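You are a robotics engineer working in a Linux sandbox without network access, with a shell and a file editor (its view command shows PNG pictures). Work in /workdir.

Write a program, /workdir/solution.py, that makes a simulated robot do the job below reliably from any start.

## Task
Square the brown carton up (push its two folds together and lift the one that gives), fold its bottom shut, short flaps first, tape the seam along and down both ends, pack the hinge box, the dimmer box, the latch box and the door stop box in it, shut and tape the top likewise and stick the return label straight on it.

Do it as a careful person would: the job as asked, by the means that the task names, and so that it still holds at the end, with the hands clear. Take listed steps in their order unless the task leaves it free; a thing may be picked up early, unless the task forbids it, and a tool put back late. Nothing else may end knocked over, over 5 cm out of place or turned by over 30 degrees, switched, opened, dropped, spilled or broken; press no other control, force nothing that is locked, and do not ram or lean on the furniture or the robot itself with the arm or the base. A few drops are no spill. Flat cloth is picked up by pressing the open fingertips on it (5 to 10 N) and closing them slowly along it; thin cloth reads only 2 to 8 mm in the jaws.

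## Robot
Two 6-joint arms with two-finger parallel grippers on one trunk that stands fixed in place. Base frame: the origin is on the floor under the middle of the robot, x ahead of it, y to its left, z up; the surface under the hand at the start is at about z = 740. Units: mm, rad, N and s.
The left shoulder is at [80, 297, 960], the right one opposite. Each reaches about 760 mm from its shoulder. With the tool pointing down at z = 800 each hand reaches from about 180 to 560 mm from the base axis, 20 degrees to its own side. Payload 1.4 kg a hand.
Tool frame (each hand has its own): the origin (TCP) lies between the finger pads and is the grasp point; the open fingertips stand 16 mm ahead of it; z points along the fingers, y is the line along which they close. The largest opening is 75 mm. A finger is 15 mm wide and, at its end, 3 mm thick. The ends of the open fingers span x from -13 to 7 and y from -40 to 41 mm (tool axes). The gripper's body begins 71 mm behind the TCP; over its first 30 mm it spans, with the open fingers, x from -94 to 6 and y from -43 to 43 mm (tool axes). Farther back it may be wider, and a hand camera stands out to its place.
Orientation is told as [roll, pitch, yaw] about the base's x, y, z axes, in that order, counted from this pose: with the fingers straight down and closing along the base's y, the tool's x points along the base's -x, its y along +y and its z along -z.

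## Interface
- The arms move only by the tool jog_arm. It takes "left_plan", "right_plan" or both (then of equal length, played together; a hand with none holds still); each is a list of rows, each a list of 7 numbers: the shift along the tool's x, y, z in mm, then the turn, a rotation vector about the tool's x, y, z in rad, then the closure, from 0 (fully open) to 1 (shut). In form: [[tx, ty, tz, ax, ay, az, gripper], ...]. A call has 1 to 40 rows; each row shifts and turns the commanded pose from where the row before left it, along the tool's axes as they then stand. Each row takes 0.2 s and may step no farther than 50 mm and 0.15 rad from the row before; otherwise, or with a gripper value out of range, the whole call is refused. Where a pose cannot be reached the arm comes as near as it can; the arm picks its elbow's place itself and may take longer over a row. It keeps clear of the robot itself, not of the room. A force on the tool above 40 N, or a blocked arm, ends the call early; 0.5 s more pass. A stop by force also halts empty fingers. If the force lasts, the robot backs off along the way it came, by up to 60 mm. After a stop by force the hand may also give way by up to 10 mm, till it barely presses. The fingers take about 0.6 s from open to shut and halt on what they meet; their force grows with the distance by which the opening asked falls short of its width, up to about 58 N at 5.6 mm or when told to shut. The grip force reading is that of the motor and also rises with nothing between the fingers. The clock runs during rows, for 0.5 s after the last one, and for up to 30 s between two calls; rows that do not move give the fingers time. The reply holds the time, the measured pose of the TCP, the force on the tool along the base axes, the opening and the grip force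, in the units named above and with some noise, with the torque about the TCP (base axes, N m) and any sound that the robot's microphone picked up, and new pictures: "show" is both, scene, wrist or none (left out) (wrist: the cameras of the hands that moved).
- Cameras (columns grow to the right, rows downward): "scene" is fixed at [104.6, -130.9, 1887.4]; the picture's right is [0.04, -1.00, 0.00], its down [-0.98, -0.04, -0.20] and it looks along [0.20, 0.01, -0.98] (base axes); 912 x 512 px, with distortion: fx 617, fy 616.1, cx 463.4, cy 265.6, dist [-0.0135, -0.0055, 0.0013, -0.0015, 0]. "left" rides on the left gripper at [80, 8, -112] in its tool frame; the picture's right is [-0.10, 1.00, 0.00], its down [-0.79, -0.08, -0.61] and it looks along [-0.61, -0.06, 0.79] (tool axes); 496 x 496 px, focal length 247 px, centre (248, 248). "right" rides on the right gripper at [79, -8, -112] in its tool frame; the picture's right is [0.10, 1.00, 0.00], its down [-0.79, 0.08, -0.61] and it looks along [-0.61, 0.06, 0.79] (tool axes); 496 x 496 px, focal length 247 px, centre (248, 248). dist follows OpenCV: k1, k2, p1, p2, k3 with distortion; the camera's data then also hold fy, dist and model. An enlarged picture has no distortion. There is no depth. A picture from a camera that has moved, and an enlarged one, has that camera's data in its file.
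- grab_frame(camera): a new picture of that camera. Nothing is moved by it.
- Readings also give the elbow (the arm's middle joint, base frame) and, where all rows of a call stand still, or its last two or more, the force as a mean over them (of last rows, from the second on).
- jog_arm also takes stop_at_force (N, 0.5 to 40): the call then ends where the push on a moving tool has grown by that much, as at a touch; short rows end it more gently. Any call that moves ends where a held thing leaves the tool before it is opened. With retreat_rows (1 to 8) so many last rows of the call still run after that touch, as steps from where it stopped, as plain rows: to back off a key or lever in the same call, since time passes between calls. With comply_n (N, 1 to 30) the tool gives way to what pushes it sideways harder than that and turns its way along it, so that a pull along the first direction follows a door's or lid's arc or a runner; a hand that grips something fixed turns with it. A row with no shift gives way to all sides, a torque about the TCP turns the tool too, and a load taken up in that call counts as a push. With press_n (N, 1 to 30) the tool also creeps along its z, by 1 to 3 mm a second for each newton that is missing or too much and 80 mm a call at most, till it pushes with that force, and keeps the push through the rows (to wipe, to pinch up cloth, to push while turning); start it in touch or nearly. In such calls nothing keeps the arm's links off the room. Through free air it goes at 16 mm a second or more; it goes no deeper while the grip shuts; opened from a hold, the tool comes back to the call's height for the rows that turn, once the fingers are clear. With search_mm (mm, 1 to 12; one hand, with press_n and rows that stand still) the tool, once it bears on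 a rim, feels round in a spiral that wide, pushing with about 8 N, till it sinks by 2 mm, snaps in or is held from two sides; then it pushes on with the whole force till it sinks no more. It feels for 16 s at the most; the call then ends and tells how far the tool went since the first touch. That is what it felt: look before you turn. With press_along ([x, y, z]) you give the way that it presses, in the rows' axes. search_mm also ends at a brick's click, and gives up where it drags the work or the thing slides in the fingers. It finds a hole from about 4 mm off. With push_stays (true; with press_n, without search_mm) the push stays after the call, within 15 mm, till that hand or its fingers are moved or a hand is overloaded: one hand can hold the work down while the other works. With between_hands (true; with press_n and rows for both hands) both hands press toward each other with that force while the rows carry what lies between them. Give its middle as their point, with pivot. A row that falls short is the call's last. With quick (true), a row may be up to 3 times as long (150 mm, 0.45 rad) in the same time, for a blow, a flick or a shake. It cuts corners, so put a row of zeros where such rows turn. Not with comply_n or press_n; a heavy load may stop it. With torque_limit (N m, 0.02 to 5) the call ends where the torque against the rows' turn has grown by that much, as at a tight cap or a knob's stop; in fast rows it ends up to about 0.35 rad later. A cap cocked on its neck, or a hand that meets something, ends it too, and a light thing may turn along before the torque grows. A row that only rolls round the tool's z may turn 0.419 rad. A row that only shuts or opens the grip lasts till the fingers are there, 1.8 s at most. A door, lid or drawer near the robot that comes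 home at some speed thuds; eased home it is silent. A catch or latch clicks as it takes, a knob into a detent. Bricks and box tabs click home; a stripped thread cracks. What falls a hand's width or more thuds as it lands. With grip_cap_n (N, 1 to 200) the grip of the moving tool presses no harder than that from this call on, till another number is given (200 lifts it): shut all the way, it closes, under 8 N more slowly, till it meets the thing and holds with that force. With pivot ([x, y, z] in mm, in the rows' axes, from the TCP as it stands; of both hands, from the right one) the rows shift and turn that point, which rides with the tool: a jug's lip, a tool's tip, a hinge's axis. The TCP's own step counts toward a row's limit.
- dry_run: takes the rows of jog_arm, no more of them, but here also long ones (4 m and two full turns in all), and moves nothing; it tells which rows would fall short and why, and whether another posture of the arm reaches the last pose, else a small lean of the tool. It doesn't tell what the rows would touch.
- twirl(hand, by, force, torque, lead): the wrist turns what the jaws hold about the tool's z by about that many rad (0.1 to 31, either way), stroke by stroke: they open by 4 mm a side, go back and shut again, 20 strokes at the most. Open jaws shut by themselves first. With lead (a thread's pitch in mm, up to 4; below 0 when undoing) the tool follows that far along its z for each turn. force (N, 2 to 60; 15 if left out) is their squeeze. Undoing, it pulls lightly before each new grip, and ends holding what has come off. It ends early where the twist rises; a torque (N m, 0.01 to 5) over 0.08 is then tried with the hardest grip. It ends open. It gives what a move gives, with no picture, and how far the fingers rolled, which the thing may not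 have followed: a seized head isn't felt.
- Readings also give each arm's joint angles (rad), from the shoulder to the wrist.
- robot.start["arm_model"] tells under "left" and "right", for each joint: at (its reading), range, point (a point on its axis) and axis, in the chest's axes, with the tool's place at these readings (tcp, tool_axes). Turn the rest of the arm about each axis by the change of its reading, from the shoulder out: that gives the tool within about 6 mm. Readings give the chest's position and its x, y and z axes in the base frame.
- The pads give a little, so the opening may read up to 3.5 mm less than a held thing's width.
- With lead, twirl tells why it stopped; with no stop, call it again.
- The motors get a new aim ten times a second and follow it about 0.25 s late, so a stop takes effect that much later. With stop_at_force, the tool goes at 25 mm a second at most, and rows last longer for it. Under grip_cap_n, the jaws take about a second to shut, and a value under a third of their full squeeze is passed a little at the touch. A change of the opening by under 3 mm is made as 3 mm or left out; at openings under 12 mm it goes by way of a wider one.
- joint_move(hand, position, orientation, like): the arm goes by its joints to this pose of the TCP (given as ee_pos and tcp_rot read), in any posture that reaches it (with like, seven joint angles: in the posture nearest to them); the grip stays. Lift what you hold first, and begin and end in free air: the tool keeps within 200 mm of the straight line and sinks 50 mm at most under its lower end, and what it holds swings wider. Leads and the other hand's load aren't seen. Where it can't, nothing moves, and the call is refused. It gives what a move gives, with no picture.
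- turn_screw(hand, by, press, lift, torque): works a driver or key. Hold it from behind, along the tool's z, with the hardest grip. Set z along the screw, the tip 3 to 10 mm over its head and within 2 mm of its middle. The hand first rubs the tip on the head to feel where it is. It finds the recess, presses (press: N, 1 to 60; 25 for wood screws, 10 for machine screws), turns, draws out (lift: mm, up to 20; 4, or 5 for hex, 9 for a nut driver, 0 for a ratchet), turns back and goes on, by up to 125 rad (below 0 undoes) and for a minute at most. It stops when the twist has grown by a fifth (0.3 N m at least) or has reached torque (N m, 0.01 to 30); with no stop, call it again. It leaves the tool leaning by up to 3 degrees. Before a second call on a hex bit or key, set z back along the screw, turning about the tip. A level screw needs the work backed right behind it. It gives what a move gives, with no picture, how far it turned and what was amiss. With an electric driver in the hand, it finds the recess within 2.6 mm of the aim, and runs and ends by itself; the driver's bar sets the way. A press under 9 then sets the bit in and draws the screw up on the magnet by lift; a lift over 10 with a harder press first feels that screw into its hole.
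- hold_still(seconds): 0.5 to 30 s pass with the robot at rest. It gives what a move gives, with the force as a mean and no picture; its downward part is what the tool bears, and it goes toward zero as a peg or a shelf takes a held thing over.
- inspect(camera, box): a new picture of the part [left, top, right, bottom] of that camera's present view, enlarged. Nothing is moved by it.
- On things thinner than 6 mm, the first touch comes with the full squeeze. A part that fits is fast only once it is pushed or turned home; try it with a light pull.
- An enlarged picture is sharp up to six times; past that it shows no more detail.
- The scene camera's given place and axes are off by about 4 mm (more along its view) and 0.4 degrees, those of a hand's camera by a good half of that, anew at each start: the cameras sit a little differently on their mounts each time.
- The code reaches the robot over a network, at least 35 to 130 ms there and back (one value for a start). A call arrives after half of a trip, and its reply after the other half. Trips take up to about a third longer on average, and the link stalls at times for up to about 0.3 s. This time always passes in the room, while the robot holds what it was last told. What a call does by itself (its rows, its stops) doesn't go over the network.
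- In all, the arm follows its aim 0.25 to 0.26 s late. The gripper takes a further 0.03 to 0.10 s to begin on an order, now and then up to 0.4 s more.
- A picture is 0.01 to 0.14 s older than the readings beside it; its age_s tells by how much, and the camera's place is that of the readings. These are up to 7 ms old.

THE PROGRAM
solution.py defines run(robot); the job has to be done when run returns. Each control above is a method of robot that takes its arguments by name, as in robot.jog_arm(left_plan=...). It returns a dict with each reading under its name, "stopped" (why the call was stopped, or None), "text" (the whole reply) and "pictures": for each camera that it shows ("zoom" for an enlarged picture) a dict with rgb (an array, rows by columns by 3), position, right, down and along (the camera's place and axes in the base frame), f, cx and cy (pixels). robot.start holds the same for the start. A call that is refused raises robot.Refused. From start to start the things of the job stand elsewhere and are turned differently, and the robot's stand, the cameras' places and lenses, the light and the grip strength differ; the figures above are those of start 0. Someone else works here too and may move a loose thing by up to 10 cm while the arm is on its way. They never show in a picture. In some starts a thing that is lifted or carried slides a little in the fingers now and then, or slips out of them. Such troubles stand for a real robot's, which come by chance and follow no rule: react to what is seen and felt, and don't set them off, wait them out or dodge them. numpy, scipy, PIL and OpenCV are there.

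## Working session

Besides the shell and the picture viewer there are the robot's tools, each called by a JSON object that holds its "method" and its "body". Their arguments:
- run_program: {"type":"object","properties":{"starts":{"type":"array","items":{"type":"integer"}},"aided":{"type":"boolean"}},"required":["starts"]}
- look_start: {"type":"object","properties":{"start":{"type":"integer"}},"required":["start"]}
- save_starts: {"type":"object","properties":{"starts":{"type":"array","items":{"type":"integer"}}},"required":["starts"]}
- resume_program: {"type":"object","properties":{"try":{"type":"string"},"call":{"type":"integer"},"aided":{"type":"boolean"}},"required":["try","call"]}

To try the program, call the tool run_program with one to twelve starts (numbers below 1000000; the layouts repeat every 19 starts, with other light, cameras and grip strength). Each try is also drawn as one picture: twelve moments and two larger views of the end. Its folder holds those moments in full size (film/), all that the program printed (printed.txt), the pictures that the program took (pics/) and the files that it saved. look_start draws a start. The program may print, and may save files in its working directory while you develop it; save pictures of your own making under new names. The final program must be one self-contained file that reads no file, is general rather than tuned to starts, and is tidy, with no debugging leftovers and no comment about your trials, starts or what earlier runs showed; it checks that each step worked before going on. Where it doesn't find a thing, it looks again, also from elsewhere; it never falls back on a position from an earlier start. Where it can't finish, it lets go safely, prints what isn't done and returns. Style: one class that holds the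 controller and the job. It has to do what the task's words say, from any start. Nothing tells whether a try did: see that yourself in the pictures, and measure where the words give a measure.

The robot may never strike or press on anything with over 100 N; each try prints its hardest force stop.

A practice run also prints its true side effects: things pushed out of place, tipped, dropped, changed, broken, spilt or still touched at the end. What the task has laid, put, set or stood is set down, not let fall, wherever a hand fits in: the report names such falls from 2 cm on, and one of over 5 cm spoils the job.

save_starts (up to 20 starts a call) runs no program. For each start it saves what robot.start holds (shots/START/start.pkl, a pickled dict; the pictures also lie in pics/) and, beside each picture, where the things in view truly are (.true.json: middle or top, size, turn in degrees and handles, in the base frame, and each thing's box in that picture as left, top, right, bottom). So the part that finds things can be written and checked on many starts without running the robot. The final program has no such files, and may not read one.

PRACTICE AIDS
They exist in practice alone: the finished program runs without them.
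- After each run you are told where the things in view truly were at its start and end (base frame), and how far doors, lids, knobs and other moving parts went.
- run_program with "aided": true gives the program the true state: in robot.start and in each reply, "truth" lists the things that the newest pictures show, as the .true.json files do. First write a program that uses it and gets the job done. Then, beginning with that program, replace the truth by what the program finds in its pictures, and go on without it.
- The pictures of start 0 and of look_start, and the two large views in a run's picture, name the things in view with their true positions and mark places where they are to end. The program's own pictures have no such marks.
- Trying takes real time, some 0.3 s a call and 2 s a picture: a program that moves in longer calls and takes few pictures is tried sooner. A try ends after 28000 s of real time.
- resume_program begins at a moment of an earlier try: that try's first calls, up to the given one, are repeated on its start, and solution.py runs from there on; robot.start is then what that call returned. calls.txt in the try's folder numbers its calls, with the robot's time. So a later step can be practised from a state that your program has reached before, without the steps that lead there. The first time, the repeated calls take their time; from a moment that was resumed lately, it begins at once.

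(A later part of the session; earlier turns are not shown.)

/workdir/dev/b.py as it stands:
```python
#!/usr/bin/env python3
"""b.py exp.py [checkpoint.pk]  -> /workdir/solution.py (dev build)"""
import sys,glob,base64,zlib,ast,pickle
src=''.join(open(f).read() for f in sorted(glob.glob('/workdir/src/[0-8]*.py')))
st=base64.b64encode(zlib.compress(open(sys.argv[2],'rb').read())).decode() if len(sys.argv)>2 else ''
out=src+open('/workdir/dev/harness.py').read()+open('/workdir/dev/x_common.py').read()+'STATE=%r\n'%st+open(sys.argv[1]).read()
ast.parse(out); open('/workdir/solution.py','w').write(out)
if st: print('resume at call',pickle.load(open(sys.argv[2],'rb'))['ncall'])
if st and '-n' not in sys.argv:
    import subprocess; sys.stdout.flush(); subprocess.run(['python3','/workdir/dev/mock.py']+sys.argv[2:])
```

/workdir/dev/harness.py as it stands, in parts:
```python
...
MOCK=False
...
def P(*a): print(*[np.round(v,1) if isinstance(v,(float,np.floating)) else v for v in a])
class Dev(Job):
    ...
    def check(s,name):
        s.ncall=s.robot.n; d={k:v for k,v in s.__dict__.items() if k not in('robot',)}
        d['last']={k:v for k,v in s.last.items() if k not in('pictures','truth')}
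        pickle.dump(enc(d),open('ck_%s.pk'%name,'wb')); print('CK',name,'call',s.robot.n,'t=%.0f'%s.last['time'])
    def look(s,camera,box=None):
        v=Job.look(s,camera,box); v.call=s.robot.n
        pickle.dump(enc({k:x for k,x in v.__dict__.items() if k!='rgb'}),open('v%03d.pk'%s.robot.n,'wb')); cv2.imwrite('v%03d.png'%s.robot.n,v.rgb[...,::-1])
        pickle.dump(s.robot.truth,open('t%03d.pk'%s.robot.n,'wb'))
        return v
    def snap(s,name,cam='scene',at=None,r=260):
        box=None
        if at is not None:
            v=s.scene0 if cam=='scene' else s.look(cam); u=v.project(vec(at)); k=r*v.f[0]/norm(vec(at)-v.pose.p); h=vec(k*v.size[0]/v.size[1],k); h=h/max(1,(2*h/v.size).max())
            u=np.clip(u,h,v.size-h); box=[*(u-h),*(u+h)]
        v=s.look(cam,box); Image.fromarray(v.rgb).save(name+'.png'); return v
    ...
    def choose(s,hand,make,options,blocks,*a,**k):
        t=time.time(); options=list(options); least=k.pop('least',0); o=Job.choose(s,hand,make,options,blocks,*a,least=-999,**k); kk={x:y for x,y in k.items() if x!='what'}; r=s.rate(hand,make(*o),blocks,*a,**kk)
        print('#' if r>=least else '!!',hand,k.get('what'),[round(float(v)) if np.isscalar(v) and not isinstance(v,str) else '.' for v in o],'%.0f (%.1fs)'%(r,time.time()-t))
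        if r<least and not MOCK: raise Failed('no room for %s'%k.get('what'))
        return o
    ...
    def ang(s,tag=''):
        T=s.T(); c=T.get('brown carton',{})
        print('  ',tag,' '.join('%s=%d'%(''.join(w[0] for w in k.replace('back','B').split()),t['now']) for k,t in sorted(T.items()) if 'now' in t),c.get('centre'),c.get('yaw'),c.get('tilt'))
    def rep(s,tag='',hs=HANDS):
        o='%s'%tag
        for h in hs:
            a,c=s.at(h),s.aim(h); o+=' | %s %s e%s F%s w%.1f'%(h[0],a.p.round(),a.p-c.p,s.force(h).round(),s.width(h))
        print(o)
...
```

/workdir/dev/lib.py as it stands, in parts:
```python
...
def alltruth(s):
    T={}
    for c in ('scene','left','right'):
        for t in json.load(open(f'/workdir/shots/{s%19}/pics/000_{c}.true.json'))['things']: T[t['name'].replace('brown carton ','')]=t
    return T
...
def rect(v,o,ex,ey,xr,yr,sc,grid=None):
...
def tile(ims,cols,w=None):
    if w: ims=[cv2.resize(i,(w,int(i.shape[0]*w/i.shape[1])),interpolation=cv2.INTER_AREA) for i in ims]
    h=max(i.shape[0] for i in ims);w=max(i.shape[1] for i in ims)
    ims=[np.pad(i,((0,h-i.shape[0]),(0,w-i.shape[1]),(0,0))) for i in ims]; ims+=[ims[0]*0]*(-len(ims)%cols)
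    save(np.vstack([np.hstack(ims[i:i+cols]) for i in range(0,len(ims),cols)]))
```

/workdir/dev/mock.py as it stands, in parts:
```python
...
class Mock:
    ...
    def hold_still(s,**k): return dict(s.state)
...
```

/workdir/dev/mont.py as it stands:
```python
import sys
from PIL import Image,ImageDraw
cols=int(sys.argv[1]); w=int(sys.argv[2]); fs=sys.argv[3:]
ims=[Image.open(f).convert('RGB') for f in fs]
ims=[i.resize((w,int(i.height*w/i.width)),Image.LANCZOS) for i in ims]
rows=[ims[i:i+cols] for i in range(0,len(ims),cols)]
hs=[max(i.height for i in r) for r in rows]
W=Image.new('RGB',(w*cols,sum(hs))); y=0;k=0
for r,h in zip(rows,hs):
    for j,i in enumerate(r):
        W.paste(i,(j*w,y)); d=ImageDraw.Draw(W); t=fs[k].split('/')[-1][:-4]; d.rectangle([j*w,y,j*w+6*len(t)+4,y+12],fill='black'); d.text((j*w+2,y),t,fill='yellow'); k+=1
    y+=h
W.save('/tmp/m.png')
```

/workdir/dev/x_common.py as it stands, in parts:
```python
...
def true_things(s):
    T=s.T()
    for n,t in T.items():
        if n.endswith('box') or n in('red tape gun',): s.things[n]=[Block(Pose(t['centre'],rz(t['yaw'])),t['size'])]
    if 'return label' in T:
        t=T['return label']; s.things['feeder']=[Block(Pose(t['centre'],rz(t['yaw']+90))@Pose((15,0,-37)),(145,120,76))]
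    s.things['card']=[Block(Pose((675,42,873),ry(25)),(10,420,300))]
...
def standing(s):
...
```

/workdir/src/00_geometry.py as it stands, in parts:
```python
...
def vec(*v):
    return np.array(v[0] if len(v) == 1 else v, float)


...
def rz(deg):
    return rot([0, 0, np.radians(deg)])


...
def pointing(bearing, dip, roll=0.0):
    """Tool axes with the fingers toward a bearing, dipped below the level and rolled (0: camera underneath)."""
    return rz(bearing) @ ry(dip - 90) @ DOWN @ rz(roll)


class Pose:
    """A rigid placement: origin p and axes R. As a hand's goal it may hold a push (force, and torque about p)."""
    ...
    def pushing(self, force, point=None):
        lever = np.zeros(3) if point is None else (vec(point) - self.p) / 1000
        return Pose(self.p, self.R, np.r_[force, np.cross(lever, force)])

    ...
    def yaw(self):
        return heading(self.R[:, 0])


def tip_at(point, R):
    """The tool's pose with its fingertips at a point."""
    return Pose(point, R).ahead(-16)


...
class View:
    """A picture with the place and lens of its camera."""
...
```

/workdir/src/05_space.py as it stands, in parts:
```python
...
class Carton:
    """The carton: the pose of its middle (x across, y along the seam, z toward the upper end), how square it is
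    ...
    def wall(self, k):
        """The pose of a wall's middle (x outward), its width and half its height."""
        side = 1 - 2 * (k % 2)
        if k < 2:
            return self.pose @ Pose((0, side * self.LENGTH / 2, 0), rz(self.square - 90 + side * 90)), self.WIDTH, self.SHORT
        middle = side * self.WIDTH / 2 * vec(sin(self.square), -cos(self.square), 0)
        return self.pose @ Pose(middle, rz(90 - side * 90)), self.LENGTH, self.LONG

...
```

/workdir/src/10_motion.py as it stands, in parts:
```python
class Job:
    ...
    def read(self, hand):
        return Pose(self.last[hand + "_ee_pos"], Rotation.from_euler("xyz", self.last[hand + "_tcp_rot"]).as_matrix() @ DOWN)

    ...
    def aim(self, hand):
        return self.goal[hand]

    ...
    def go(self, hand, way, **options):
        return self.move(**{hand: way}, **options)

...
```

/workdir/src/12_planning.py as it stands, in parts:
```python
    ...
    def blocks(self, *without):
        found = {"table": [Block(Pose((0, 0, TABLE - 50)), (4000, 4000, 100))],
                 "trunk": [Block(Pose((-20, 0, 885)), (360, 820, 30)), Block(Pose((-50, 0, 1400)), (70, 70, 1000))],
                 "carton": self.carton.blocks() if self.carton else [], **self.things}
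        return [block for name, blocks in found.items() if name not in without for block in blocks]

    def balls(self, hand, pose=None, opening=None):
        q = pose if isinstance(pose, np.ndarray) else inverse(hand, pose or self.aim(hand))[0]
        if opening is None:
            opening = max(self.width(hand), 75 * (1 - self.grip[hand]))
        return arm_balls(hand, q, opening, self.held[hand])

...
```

{"method": "resume_program", "body": {"try": "020_start8", "call": 59, "aided": true}}

```text
start 8: the program crashed; ended at 122 s after 42 calls; force stops 0; side effects: returns right is still touched; picture: runs/032_start8/film.png
truly, at the start (base frame, mm): brown carton middle [353.0, 120.0, 742.0], turned -89.0 degrees; hinge box middle [352.0, 436.0, 754.0], turned -103.0 degrees; brown carton inside top [308.0, 119.0, 828.0], turned -89.0 degrees; dimmer box middle [543.0, 418.0, 759.0], turned -9.0 degrees; latch box middle [405.0, 316.0, 756.0], turned 115.0 degrees; door stop box middle [550.0, 297.0, 757.0], turned -1.0 degrees; return label middle [464.0, -403.0, 815.0], turned -89.0 degrees; brown carton back bottom flap middle [262.0, -52.0, 752.0], turned to 0.0 degrees (shut 90.0, open 0.0); brown carton back wall middle [356.0, -50.0, 752.0], turned to 178.0 degrees (shut 90.0, open 0.0); brown carton front bottom flap middle [259.0, 118.0, 742.0], turned to 0.0 degrees (shut 90.0, open 0.0); brown carton left bottom flap middle [262.0, 153.0, 749.0], turned to 0.0 degrees (shut 90.0, open 0.0); brown carton back top flap middle [450.0, -48.0, 752.0], turned to 0.0 degrees (shut 90.0, open 0.0); brown carton left wall middle [352.0, 155.0, 749.0], turned to 2.0 degrees (shut 90.0, open 0.0); brown carton front top flap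 middle [447.0, 122.0, 742.0], turned to 0.0 degrees (shut 90.0, open 0.0); brown carton left top flap middle [442.0, 157.0, 749.0], turned to 0.0 degrees (shut 90.0, open 0.0); red tape gun middle [379.0, -271.0, 769.0], turned 3.0 degrees
truly, at the end (base frame, mm): brown carton middle [346.0, -14.0, 876.0], turned -15.0 degrees; hinge box middle [352.0, 436.0, 754.0], turned -103.0 degrees; dimmer box middle [543.0, 418.0, 759.0], turned -9.0 degrees; latch box middle [405.0, 316.0, 756.0], turned 115.0 degrees; door stop box middle [550.0, 297.0, 757.0], turned -1.0 degrees; return label middle [464.0, -403.0, 815.0], turned -89.0 degrees; brown carton right wall middle [532.0, 5.0, 876.0], turned to 51.3 degrees (shut 90.0, open 0.0); brown carton right bottom flap middle [532.0, 4.0, 966.0], turned to 0.0 degrees (shut 90.0, open 0.0); brown carton left bottom flap middle [299.0, 71.0, 966.0], turned to 1.5 degrees (shut 90.0, open 0.0); brown carton right top flap middle [532.0, 4.0, 787.0], turned to -0.0 degrees (shut 90.0, open 0.0); brown carton back bottom flap middle [486.0, 96.0, 970.0], turned to -9.1 degrees (shut 90.0, open 0.0); brown carton back wall middle [485.0, 90.0, 876.0], turned to 128.7 degrees (shut 90.0, open 0.0); brown carton left wall middle [299.0, 71.0, 876.0], turned to 51.3 degrees (shut 90.0, open 0.0); brown carton front bottom flap middle [346.0, -15.0, 970.0], turned to -1.4 degrees (shut 90.0, open 0.0); brown carton back top flap middle [485.0, 90.0, 783.0], turned to -0.2 degrees (shut 90.0, open 0.0); brown carton front top flap middle [346.0, -13.0, 783.0], turned to 0.5 degrees (shut 90.0, open 0.0)
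truly, parts that move: brown carton back bottom flap turns from 90 (shut) to 0 (open) degrees: 0 at the start, -19.4 to 0 on the way, -9.1 at the end; brown carton back wall turns from 90 (shut) to 0 (open) degrees: 178 at the start, 95.8 to 178 on the way, 128.7 at the end; brown carton front bottom flap turns from 90 (shut) to 0 (open) degrees: 0 at the start, -2.9 to 0.1 on the way, -1.4 at the end; brown carton left bottom flap turns from 90 (shut) to 0 (open) degrees: 0 at the start, 0 to 6.5 on the way, 1.5 at the end; brown carton back top flap turns from 90 (shut) to 0 (open) degrees: 0 at the start, -0.4 to 1.1 on the way, -0.2 at the end; brown carton left wall turns from 90 (shut) to 0 (open) degrees: 2 at the start, 2 to 84.2 on the way, 51.3 at the end; brown carton front top flap turns from 90 (shut) to 0 (open) degrees: 0 at the start, 0 to 1.1 on the way, 0.5 at the end; brown carton left top flap turns from 90 (shut) to 0 (open) degrees: 0 at the start, 0 to 0 on the way, 0 at the end
 folding a flap [0, 60, 0] 7 (0.0s)
fold 14.0 [13.9 -0.8 -5.9] [-1.5 -0.3  0.1] -4.5
    Bbf=-5 Btf=1 Bw=119 fbf=0 lbf=4 lw=60 rbf=0 rtf=0 rw=60 [323.0, 41.0, 876.0] -40.0 90
fold 28.0 [-3.5  0.6 -3.2] [-2.9 -0.4 -1. ] -1.2
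    Bbf=-5 Btf=1 Bw=120 fbf=0 lbf=5 lw=59 rbf=0 rtf=0 rw=59 [322.0, 40.0, 876.0] -39.0 90
fold 42.0 [-1.2 -0.2 -0. ] [-3.3 -0.5 -1.1] -1.5
    Bbf=-5 Btf=0 Bw=127 fbf=-2 lbf=6 lw=52 rbf=0 rtf=0 rw=52 [327.0, 39.0, 876.0] -36.0 90
fold 56.0 [ 0.6 -2.7  7.9] [-3.  -0.5 -0.2] -0.5
    Bbf=-5 Btf=0 Bw=131 fbf=-1 lbf=5 lw=48 rbf=0 rtf=0 rw=48 [329.0, 31.0, 876.0] -31.0 90
fold 70.0 [ 1.  -2.6  6.3] [-3.  -0.6  0.5] -0.1
    Bbf=-5 Btf=0 Bw=135 fbf=-1 lbf=4 lw=44 rbf=0 rtf=0 rw=44 [329.0, 26.0, 876.0] -28.0 90
fold 84.0 [-0.2 -1.1  3.7] [-3.5 -0.7  1. ] 0.0
    Bbf=-5 Btf=0 Bw=138 fbf=-2 lbf=4 lw=41 rbf=0 rtf=0 rw=41 [331.0, 21.0, 876.0] -25.0 90
fold 98.0 [-3.2  0.1  3.3] [-4.8 -0.9  2.1] 0.0
    Bbf=-5 Btf=0 Bw=140 fbf=-2 lbf=5 lw=39 rbf=0 rtf=0 rw=39 [331.0, 19.0, 876.0] -23.0 90
fold 112.0 [ 1.5 -1.3  4.3] [-5.2 -1.1  3.2] 0.2
    Bbf=-6 Btf=0 Bw=142 fbf=-2 lbf=4 lw=37 rbf=0 rtf=0 rw=37 [336.0, 11.0, 876.0] -18.0 90
fold 126.0 [-7.9  3.7  2. ] [-6.5 -1.1  4. ] 0.2
    Bbf=-7 Btf=0 Bw=143 fbf=-2 lbf=5 lw=36 rbf=0 rtf=0 rw=36 [336.0, 11.0, 876.0] -18.0 90
fold 140.0 [-5.8 10.2  8.3] [-7.4 -0.7  4. ] 0.2
    Bbf=-10 Btf=0 Bw=143 fbf=-1 lbf=3 lw=36 rbf=0 rtf=0 rw=36 [337.0, 11.0, 877.0] -18.0 90
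carton [415.5  38.  876. ] 74.2
    Bbf=-9 Btf=0 Bw=128 fbf=-1 lbf=1 lw=51 rbf=0 rtf=0 rw=51 [346.0, -14.0, 876.0] -15.0 90
CK f1 call 101 t=122
# left bracing the carton [45, 0, 0] 8 (0.0s)
!! right folding a flap [-60, 60, -80] -1 (0.2s)
Traceback (most recent call last):
  File "solution.py", line 886, in run
    s.fold(k,a)
    ~~~~~~^^^^^
  File "solution.py", line 736, in fold
    option = self.choose(hand, lambda *o: [pose(*o, a, 25 * (i == 0)) for i, a in enumerate(angles)], options, blocks, 0,
  File "solution.py", line 801, in choose
    if r<least and not MOCK: raise Failed('no room for %s'%k.get('what'))
                             ^^^^^^^^^^^^^^^^^^^^^^^^^^^^^^^^^^^^^^^^^^^^
<run_path>.Failed: no room for folding a flap
```

```bash
cd /workdir && head -20 runs/032_start8/printed.txt; python3 dev/mont.py 2 760 runs/032_start8/{card,f0,f1}.png
```

```text
# right standing the carton up [0, -90, 30, 60] 8 (0.0s)
carton [419.5  89.  876. ] 37.0
    Bbf=-5 Bw=110 fbf=0 ftf=1 lbf=0 ltf=0 lw=69 [337.0, 63.0, 876.0] -53.0 90
CK f0 call 75 t=101
# right bracing the carton [35, 0, 180] 8 (0.0s)
# left folding a flap [0, 60, 0] 7 (0.0s)
fold 14.0 [13.9 -0.8 -5.9] [-1.5 -0.3  0.1] -4.5
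    Bbf=-5 Btf=1 Bw=119 fbf=0 lbf=4 lw=60 rbf=0 rtf=0 rw=60 [323.0, 41.0, 876.0] -40.0 90
fold 28.0 [-3.5  0.6 -3.2] [-2.9 -0.4 -1. ] -1.2
    Bbf=-5 Btf=1 Bw=120 fbf=0 lbf=5 lw=59 rbf=0 rtf=0 rw=59 [322.0, 40.0, 876.0] -39.0 90
fold 42.0 [-1.2 -0.2 -0. ] [-3.3 -0.5 -1.1] -1.5
    Bbf=-5 Btf=0 Bw=127 fbf=-2 lbf=6 lw=52 rbf=0 rtf=0 rw=52 [327.0, 39.0, 876.0] -36.0 90
fold 56.0 [ 0.6 -2.7  7.9] [-3.  -0.5 -0.2] -0.5
    Bbf=-5 Btf=0 Bw=131 fbf=-1 lbf=5 lw=48 rbf=0 rtf=0 rw=48 [329.0, 31.0, 876.0] -31.0 90
fold 70.0 [ 1.  -2.6  6.3] [-3.  -0.6  0.5] -0.1
    Bbf=-5 Btf=0 Bw=135 fbf=-1 lbf=4 lw=44 rbf=0 rtf=0 rw=44 [329.0, 26.0, 876.0] -28.0 90
fold 84.0 [-0.2 -1.1  3.7] [-3.5 -0.7  1. ] 0.0
    Bbf=-5 Btf=0 Bw=138 fbf=-2 lbf=4 lw=41 rbf=0 rtf=0 rw=41 [331.0, 21.0, 876.0] -25.0 90
fold 98.0 [-3.2  0.1  3.3] [-4.8 -0.9  2.1] 0.0
    Bbf=-5 Btf=0 Bw=140 fbf=-2 lbf=5 lw=39 rbf=0 rtf=0 rw=39 [331.0, 19.0, 876.0] -23.0 90
```

View /tmp/m.png

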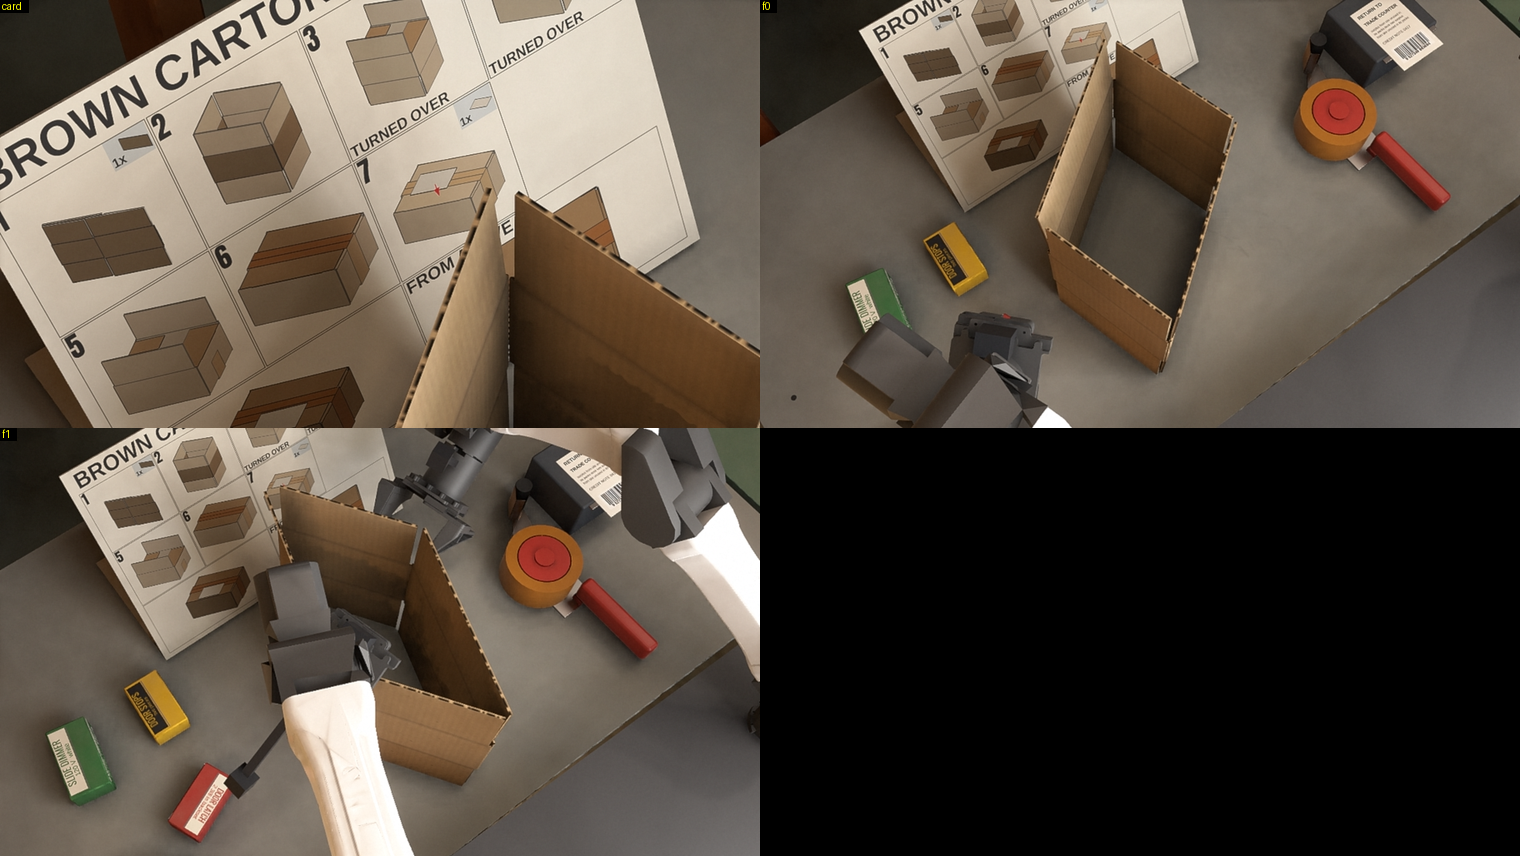

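View /workdir/runs/032_start8/film.png

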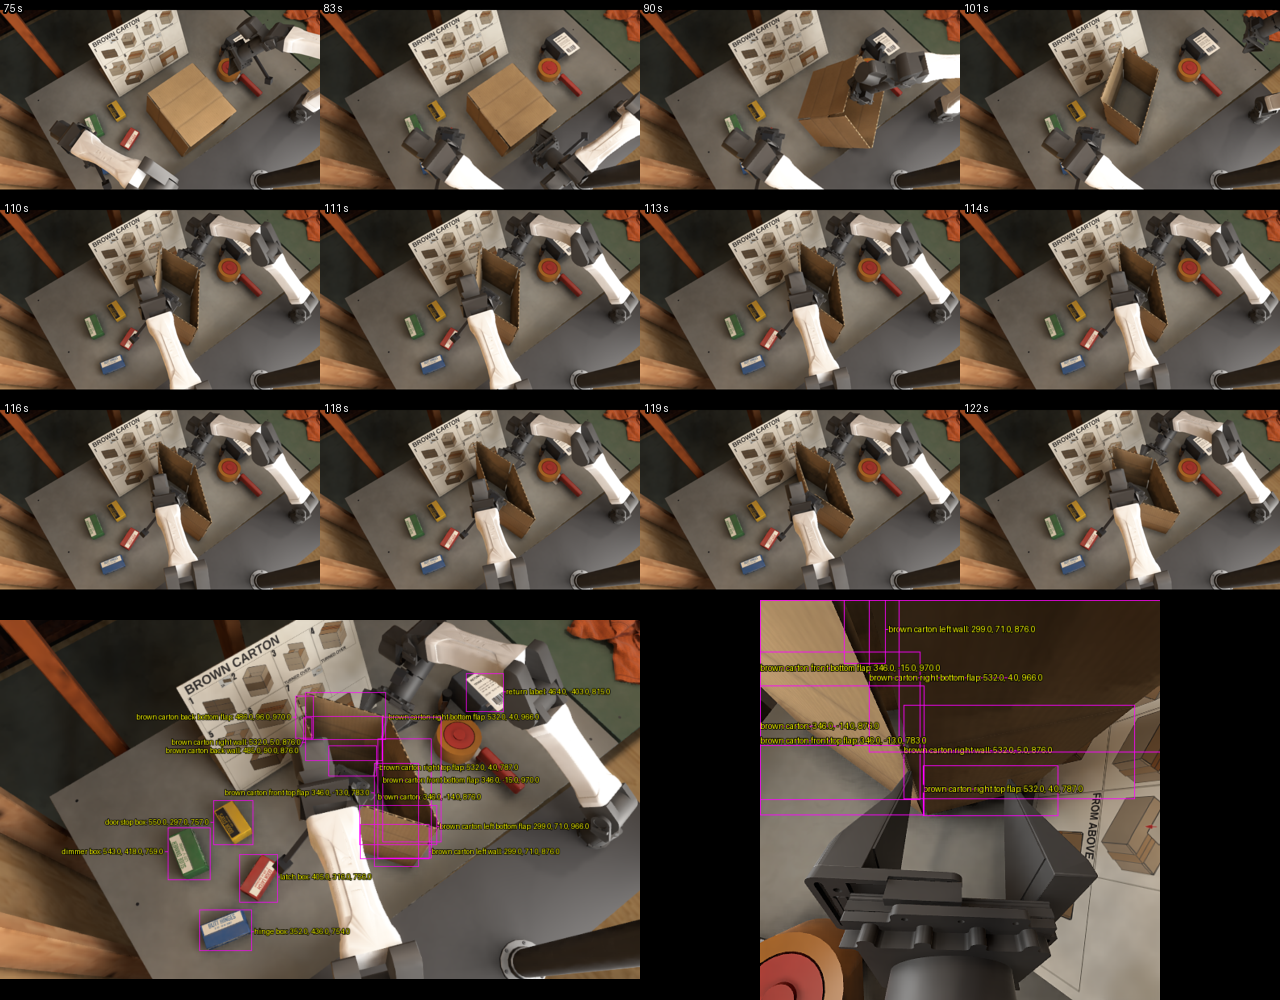

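```bash
cd /workdir && cat runs/031_start8/printed.txt | cut -c1-220; python3 dev/mont.py 2 700 runs/031_start8/{a120,rel}.png; for r in 021 022 023; do echo "== $r"; sed -n '/^def run/,$p' runs/${r}_start8/solution.py | head -40; done
```

```text
# (45, 35, 10, -30) 7.814309256507807
# (60, 15, 0, 30) 7.472613842196495
0 | l [406. 187. 989.] e[ 0.5  2.  -0.6] F[4. 1. 2.] w0.0 | r [415. -81. 993.] e[ 0.1 -3.3  1.2] F[-5. -5. -3.] w0.0
    Bbf=1 Bw=98 fbf=0 lbf=1 ltf=0 lw=81 rbf=2 rtf=0 rw=81 [328.0, 66.0, 876.0] -88.0 90
45 | l [408. 164. 979.] e[ 7.2 18.4  1.9] F[2. 6. 4.] w0.0 | r [420. -57. 987.] e[  1.  -18.7   7.6] F[-2. -5.  2.] w0.0
    Bbf=-1 Bw=97 fbf=0 lbf=15 ltf=0 lw=82 rbf=26 rtf=0 rw=82 [329.0, 53.0, 876.0] -87.0 90
90 | l [416. 145. 959.] e[16.9 19.5 19.6] F[-0.  7.  9.] w0.0 | r [422. -59. 959.] e[  0.5 -40.9  17.9] F[ 0. -7.  6.] w0.0
    Bbf=-3 Bw=97 fbf=-5 lbf=49 ltf=0 lw=82 rbf=37 rtf=0 rw=82 [335.0, 52.0, 876.0] -87.0 90
rel | l [405. 185. 989.] e[-0.7 -0.4 -0.7] F[-2. -1. -1.] w0.0 | r [414. -77. 991.] e[-0.5  1.3 -1. ] F[2. 1. 0.] w0.0
    Bbf=-1 Bw=96 fbf=-1 lbf=24 ltf=0 lw=83 rbf=17 rtf=0 rw=83 [324.0, 59.0, 876.0] -86.0 90
120 | l [407. 127. 924.] e[ 7.9 -3.2 12.4] F[-1.  0.  3.] w0.0 | r [435. -32. 941.] e[13.8 -8.4 27.7] F[ 0. -2.  7.] w0.0
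    Bbf=-1 Bw=92 fbf=-1 lbf=96 ltf=0 lw=87 rbf=35 rtf=0 rw=87 [332.0, 82.0, 876.0] -83.0 90
rel | l [405. 184. 990.] e[-0.5 -0.9  0.2] F[-1. -1. -1.] w0.0 | r [414. -77. 990.] e[-0.4  0.9 -1.2] F[2. 1. 0.] w0.0
    Bbf=-1 Bw=91 fbf=0 lbf=46 ltf=0 lw=88 rbf=18 rtf=0 rw=88 [323.0, 114.0, 876.0] -82.0 90
CK short call 99 t=126
== 021
def run(robot):
    s=Dev(robot); s.look('scene'); F=flat_frame(s.T()); G=gun_frame(s.T()); s.G0=G; s.F0=F
    H=Pose((-205,34,-3),ry(-30)@DOWN); g=G@H
    s.move(right=g+(0,0,90),left=lookat(s,'left',(400,60,900),G(-100,0,30)),grip={'right':.25,'left':1},joints=True,speed=220,rest=1)
    s.settle(right=g+(0,0,40)); s.snap('pre','right'); o=s.settle(right=g); s.rep('at')
    s.snap('at','left',at=G(-150,0,30),r=200)
    s.jaws('right',0); s.rep('shut'); s.hold=G.inv()@s.at('right'); P(s.hold.p)
    s.go('right',g+(0,0,80),speed=60,rest=4); s.rep('lift'); P(s.last['right_ft_torque'],s.T().get('red tape gun'))
    s.snap('lift','left',at=G(-150,0,60),r=200); s.snap('liftr','right')
    s.check('gun')
    U=Pose((400,-150,850),UP)
    s.move(right=[g+(0,0,180),U@s.hold],left=lookat(s,'left',(330,120,900),U(-50,0,0)),joints=True,rest=4); s.rep('up'); P(s.last['right_ft_torque'],s.T().get('red tape gun'))
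    P((s.at('right')@s.hold.inv())(-141,52,0))
    s.snap('up','left'); s.snap('upr','right'); s.snap('ups',at=U(-50,0,0))
    s.check('up')
== 022
def run(robot):
    s=Dev(robot); s.look('scene'); F=flat_frame(s.T()); G=gun_frame(s.T()); s.G0=G; s.F0=F
    H=Pose((-205,34,-3),ry(-25)@DOWN); g=G@H; com=vec(-125,45,0); W=3.4
    s.move(right=g+(0,0,90),left=Pose((380,260,900),rz(-60)@ry(-25)@DOWN),grip={'right':.25,'left':1},joints=True,speed=220,rest=1)
    s.settle(right=g+(0,0,40)); s.settle(right=g); s.jaws('right',0); s.hold=G.inv()@s.at('right')
    s.load['right']=(W,s.hold.inv()(com))
    s.go('right',g+(0,0,90),speed=80,rest=3); s.rep('lift',['right'])
    G2=Pose((350,20,783),rz(110))
    s.go('right',G2@s.hold+(0,0,70),rest=2); s.rep('over',['right']); s.go('right',G2@s.hold,speed=50,rest=1)
    s.load['right']=None; s.go('right',G2@s.hold,rest=2); s.jaws('right',55); s.go('right',G2@s.hold+(0,0,70))
    s.look('scene'); G2=gun_frame(s.T()); P(G2.p,G2.yaw())
    H=Pose((-184,34,-3),ry(-15)@rz(180)@DOWN); g=G2@H
    s.go('right',g+(0,0,70),joints=True,spin=42); s.settle(right=g+(0,0,40)); s.snap('pre','right'); s.settle(right=g); s.jaws('right',0); s.hold=G2.inv()@s.at('right'); s.rep('shut',['right'])
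    s.load['right']=(W,s.hold.inv()(com))
    s.go('right',g+(0,0,130),speed=80,rest=3); s.rep('lift',['right'])
    U=Pose((400,-140,830),gunR(110,30))
    s.go('right',U@s.hold,joints=True,rest=4); s.rep('up',['right'])
    s.snap('up','left'); s.snap('upr','right'); s.snap('ups',at=U(-50,0,0)); P(s.T().get('red tape gun'),(s.at('right')@s.hold.inv())(-141,52,0))
    s.check('up')
== 023
def run(robot):
    s=Dev(robot); s.look('scene')
    RL=rz(-70)@ry(-50)@DOWN; c=vec(7,0,16); Lp=vec(310,130,752)
    s.go('left',Pose(Lp-RL@c+(0,0,40),RL),joints=True); s.go('left',[Pose(Lp-RL@c-(0,0,3),RL),Pose(Lp-RL@c-(0,0,3),RL).pushing((0,0,-14),Lp)],speed=50)
    d=rz(100)[:,0]; A=vec(385,-135,765.5)
    def gp(t,phi,dz=0,f=0,pull=0):
        p=A+d*t+(0,0,dz); return (Pose(p,gunR(100,phi))@s.hold).pushing(vec(0,0,-f)+d*pull,p)
    def rep(tag):
        G=s.at('right')@s.hold.inv(); P(tag,'roller',rz(-100)@(G.p-A),'F',rz(-100)@s.force('right'),'phi',np.degrees(np.arcsin(G.R[2,1])),'cant',np.degrees(np.arcsin(G.R[2,2])),s.last.get('sound'))
        s.snap(tag,at=A+d*80,r=120); s.snap(tag+'l','left',at=A+d*60,r=90)
    s.go('right',[gp(0,20,20),gp(0,20,-1),gp(0,20,-1,6)],speed=50,rest=3); rep('press')
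    s.go('right',[gp(60,20,-1,6)],speed=50,rest=3); rep('p60')
    s.go('right',[gp(130,20,-1,6)],speed=50,rest=3); rep('p130')
    s.check('laid')
    s.go('right',[gp(130,20,-1,0),gp(150,20,40)],speed=50,rest=3); rep('lift')
    print(s.last['text']); print(list(s.T()))
```

View /tmp/m.png

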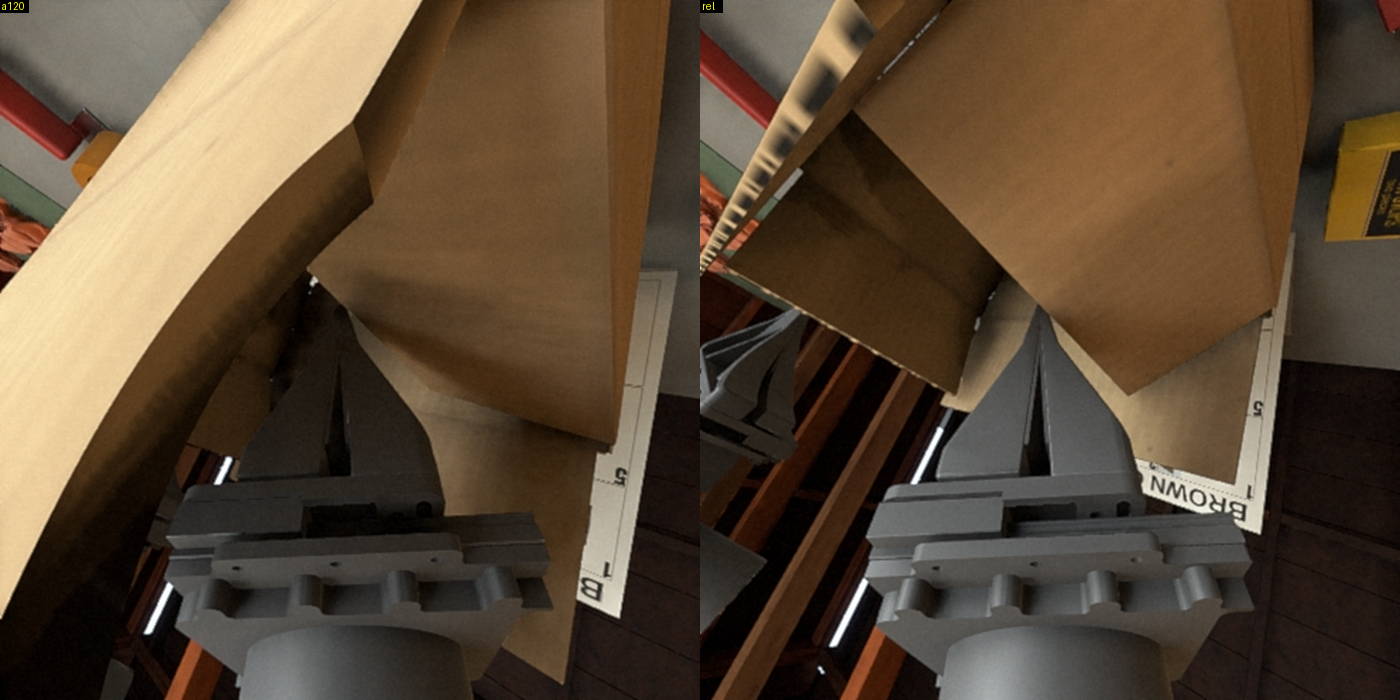

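```bash
cd /workdir && cat > dev/e10.py <<'EOF'
def run(robot):
    s=Dev(robot); s.look('scene'); true_things(s); s.carton=c=Carton(Pose((409,126,876),rz(8)),88,(46,18,0,0))
    if not MOCK: standing(s)
    P(c.pose.p,c.pose.yaw())
    w=c.wall(0)[0]
    def pose(dip,turn,roll,inn,z): return tip_at(w(-inn,0,47+z),w.R@pointing(180+turn,dip,roll))
    o=s.choose('left',lambda *o:[pose(*o,50,z) for z in (70,0,-60)],product((90,80,70),(0,20,-20),(0,20,-20)),s.blocks('carton'),0,s.balls('right'),what='p')
    s.go('right',s.aim('right')+(0,-80,10))
    s.go('left',[s.aim('left')+(0,0,15),pose(*o,50,70)],speed=60)
    for inn,z,f in ((50,20,3),(50,0,5),(50,-20,6),(45,-40,7),(40,-55,9)):
        p=pose(*o,inn,z); s.go('left',p.pushing((0,0,-f),p(0,0,16)),speed=50,rest=2); s.rep(z,['left']); s.look('scene'); s.ang()
    s.snap('deep','left')
    s.go('left',pose(*o,50,70),speed=60,rest=2); s.look('scene'); s.ang('rel')
    p=pose(*o,45,-40); s.go('left',p.pushing((0,0,-7),p(0,0,16)),speed=50,rest=2); s.robot.hold_still(seconds=15); s.look('scene'); s.ang('held')
    s.go('left',pose(*o,50,70),speed=60,rest=2); s.look('scene'); s.ang('rel'); s.robot.hold_still(seconds=10); s.look('scene'); s.ang('later')
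    s.check('deep')
EOF
python3 dev/b.py dev/e10.py runs/031_start8/ck_short.pk
```

```text
resume at call 99
# left p [70, 20, 0] 15 (0.0s)
mock: 20 s
```

{"method": "resume_program", "body": {"try": "031_start8", "call": 99, "aided": true}}

```text
start 8: the program ran to its end; ended at 174 s after 24 calls; force stops 0; side effects: none; picture: runs/033_start8/film.png
truly, at the start (base frame, mm): brown carton middle [353.0, 120.0, 742.0], turned -89.0 degrees; hinge box middle [352.0, 436.0, 754.0], turned -103.0 degrees; brown carton inside top [308.0, 119.0, 828.0], turned -89.0 degrees; dimmer box middle [543.0, 418.0, 759.0], turned -9.0 degrees; latch box middle [405.0, 316.0, 756.0], turned 115.0 degrees; door stop box middle [550.0, 297.0, 757.0], turned -1.0 degrees; return label middle [464.0, -403.0, 815.0], turned -89.0 degrees; brown carton back bottom flap middle [262.0, -52.0, 752.0], turned to 0.0 degrees (shut 90.0, open 0.0); brown carton back wall middle [356.0, -50.0, 752.0], turned to 178.0 degrees (shut 90.0, open 0.0); brown carton front bottom flap middle [259.0, 118.0, 742.0], turned to 0.0 degrees (shut 90.0, open 0.0); brown carton left bottom flap middle [262.0, 153.0, 749.0], turned to 0.0 degrees (shut 90.0, open 0.0); brown carton back top flap middle [450.0, -48.0, 752.0], turned to 0.0 degrees (shut 90.0, open 0.0); brown carton left wall middle [352.0, 155.0, 749.0], turned to 2.0 degrees (shut 90.0, open 0.0); brown carton front top flap middle [447.0, 122.0, 742.0], turned to 0.0 degrees (shut 90.0, open 0.0); brown carton left top flap middle [442.0, 157.0, 749.0], turned to 0.0 degrees (shut 90.0, open 0.0); red tape gun middle [379.0, -271.0, 769.0], turned 3.0 degrees
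truly, at the end (base frame, mm): brown carton middle [309.0, 188.0, 876.0], turned -95.0 degrees; hinge box middle [352.0, 436.0, 754.0], turned -103.0 degrees; dimmer box middle [543.0, 418.0, 759.0], turned -9.0 degrees; latch box middle [410.0, 348.0, 756.0], turned 121.0 degrees; door stop box middle [550.0, 297.0, 757.0], turned -1.0 degrees; return label middle [464.0, -403.0, 815.0], turned -89.0 degrees; brown carton front bottom flap middle [308.0, 188.0, 970.0], turned to -0.2 degrees (shut 90.0, open 0.0); brown carton left bottom flap middle [400.0, 258.0, 935.0], turned to 73.9 degrees (shut 90.0, open 0.0); brown carton back bottom flap middle [482.0, 167.0, 970.0], turned to -1.4 degrees (shut 90.0, open 0.0); brown carton right bottom flap middle [386.0, 70.0, 964.0], turned to 18.1 degrees (shut 90.0, open 0.0); brown carton back wall middle [481.0, 168.0, 876.0], turned to 92.3 degrees (shut 90.0, open 0.0); brown carton left wall middle [405.0, 299.0, 876.0], turned to 87.7 degrees (shut 90.0, open 0.0); brown carton right wall middle [385.0, 56.0, 876.0], turned to 87.7 degrees (shut 90.0, open 0.0); brown carton front top flap middle [309.0, 188.0, 783.0], turned to 0.5 degrees (shut 90.0, open 0.0); brown carton left top flap middle [405.0, 298.0, 787.0], turned to 1.6 degrees (shut 90.0, open 0.0); brown carton back top flap middle [481.0, 168.0, 783.0], turned to 0.7 degrees (shut 90.0, open 0.0)
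truly, parts that move: brown carton back bottom flap turns from 90 (shut) to 0 (open) degrees: 0 at the start, -3.1 to 1.3 on the way, -1.4 at the end; brown carton back wall turns from 90 (shut) to 0 (open) degrees: 178 at the start, 91.8 to 178 on the way, 92.3 at the end; brown carton front bottom flap turns from 90 (shut) to 0 (open) degrees: 0 at the start, -5.8 to 0 on the way, -0.2 at the end; brown carton left bottom flap turns from 90 (shut) to 0 (open) degrees: 0 at the start, 0 to 134.3 on the way, 73.9 at the end; brown carton back top flap turns from 90 (shut) to 0 (open) degrees: 0 at the start, 0 to 0.9 on the way, 0.7 at the end; brown carton left wall turns from 90 (shut) to 0 (open) degrees: 2 at the start, 2 to 88.2 on the way, 87.7 at the end; brown carton front top flap turns from 90 (shut) to 0 (open) degrees: 0 at the start, 0 to 1 on the way, 0.5 at the end; brown carton left top flap turns from 90 (shut) to 0 (open) degrees: 0 at the start, 0 to 1.8 on the way, 1.6 at the end
[409.  122.5 876. ] 7.6
# left p [70, 20, 0] 15 (0.0s)
20 | l [394. 199. 955.] e[-1.8  0.7 -2.8] F[ 2. -0.  2.] w0.0
    Bbf=-1 Bw=91 fbf=0 ftf=0 lbf=68 ltf=0 lw=88 rbf=18 rw=88 [323.0, 114.0, 876.0] -82.0 90
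0 | l [394. 198. 937.] e[-2.  -0.  -1.4] F[ 1. -0.  4.] w0.0
    Bbf=-1 Btf=0 Bw=91 fbf=0 ftf=0 lbf=91 ltf=0 lw=88 rbf=18 [323.0, 114.0, 876.0] -82.0 90
-20 | l [394. 197. 914.] e[-1.4 -1.4 -3.7] F[ 1. -1.  4.] w0.0
    Bbf=-1 Btf=0 Bw=91 fbf=0 ftf=0 lbf=116 ltf=0 lw=88 rbf=18 rw=88 [323.0, 114.0, 876.0] -82.0 90
-40 | l [386. 201. 889.] e[-9.1 -2.2 -9.1] F[-1. -2.  3.] w0.0
    Bbf=-1 Btf=0 Bw=92 fbf=0 ftf=0 lbf=126 ltf=0 lw=87 rbf=18 rw=87 [318.0, 140.0, 876.0] -84.0 90
-55 | l [380. 208. 869.] e[-14.6   0.1 -13.6] F[ 1. -2.  3.] w0.0
    Bbf=-1 Btf=0 Bw=93 fbf=0 ftf=0 lbf=134 ltf=1 lw=86 rbf=18 rw=86 [313.0, 151.0, 876.0] -86.0 90
   rel Bbf=-1 Btf=0 Bw=92 fbf=0 ftf=0 lbf=73 ltf=1 lw=87 rbf=18 rw=87 [311.0, 180.0, 876.0] -93.0 90
   held Bbf=-1 Btf=0 Bw=92 fbf=0 ftf=0 lbf=104 ltf=1 lw=87 rbf=18 rw=87 [310.0, 185.0, 876.0] -94.0 90
   rel Bbf=-1 Btf=0 Bw=92 fbf=0 ftf=0 lbf=73 ltf=1 lw=87 rbf=18 rw=87 [309.0, 188.0, 876.0] -95.0 90
   later Bbf=-1 Btf=0 Bw=92 fbf=0 ftf=0 lbf=73 ltf=1 lw=87 rbf=18 rw=87 [309.0, 188.0, 876.0] -95.0 90
CK deep call 123 t=163
```

```bash
cd /workdir && cat > /tmp/lay.py <<'EOF'
exec(open('/workdir/dev/lib.py').read())
ims=[]
for s in range(19):
    st=pickle.load(open(f'/workdir/shots/{s}/start.pkl','rb')); v=View('scene',st['pictures']['scene'])
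    im=rect(v,(0,0,745),(0,-1,0),(1,0,0),(-650,700),(50,900),0.28)
    for x in (200,400,600,800): cv2.line(im,(0,int((900-x)*.28)),(8,int((900-x)*.28)),(0,255,255),1)
    for y in (300,0,-300):
        for x in (400,): cv2.circle(im,(int((650-y)*.28),int((900-x)*.28)),2,(0,255,255),-1)
    T=alltruth(s)
    for n,t in T.items():
        if n.endswith('box'):
            B=Pose(t['centre'],rz(t['yaw'])); c=B(vec([(1,1,0),(1,-1,0),(-1,-1,0),(-1,1,0)])*vec(t['size'])/2); cv2.polylines(im,[np.int32(np.c_[650-c[:,1],900-c[:,0]]*.28)],True,(255,0,255),1)
    cv2.putText(im,str(s),(12,20),0,.7,(255,255,0),2); ims.append(im)
tile(ims,4)
EOF
python3 /tmp/lay.py
```

```text
(no output)
```

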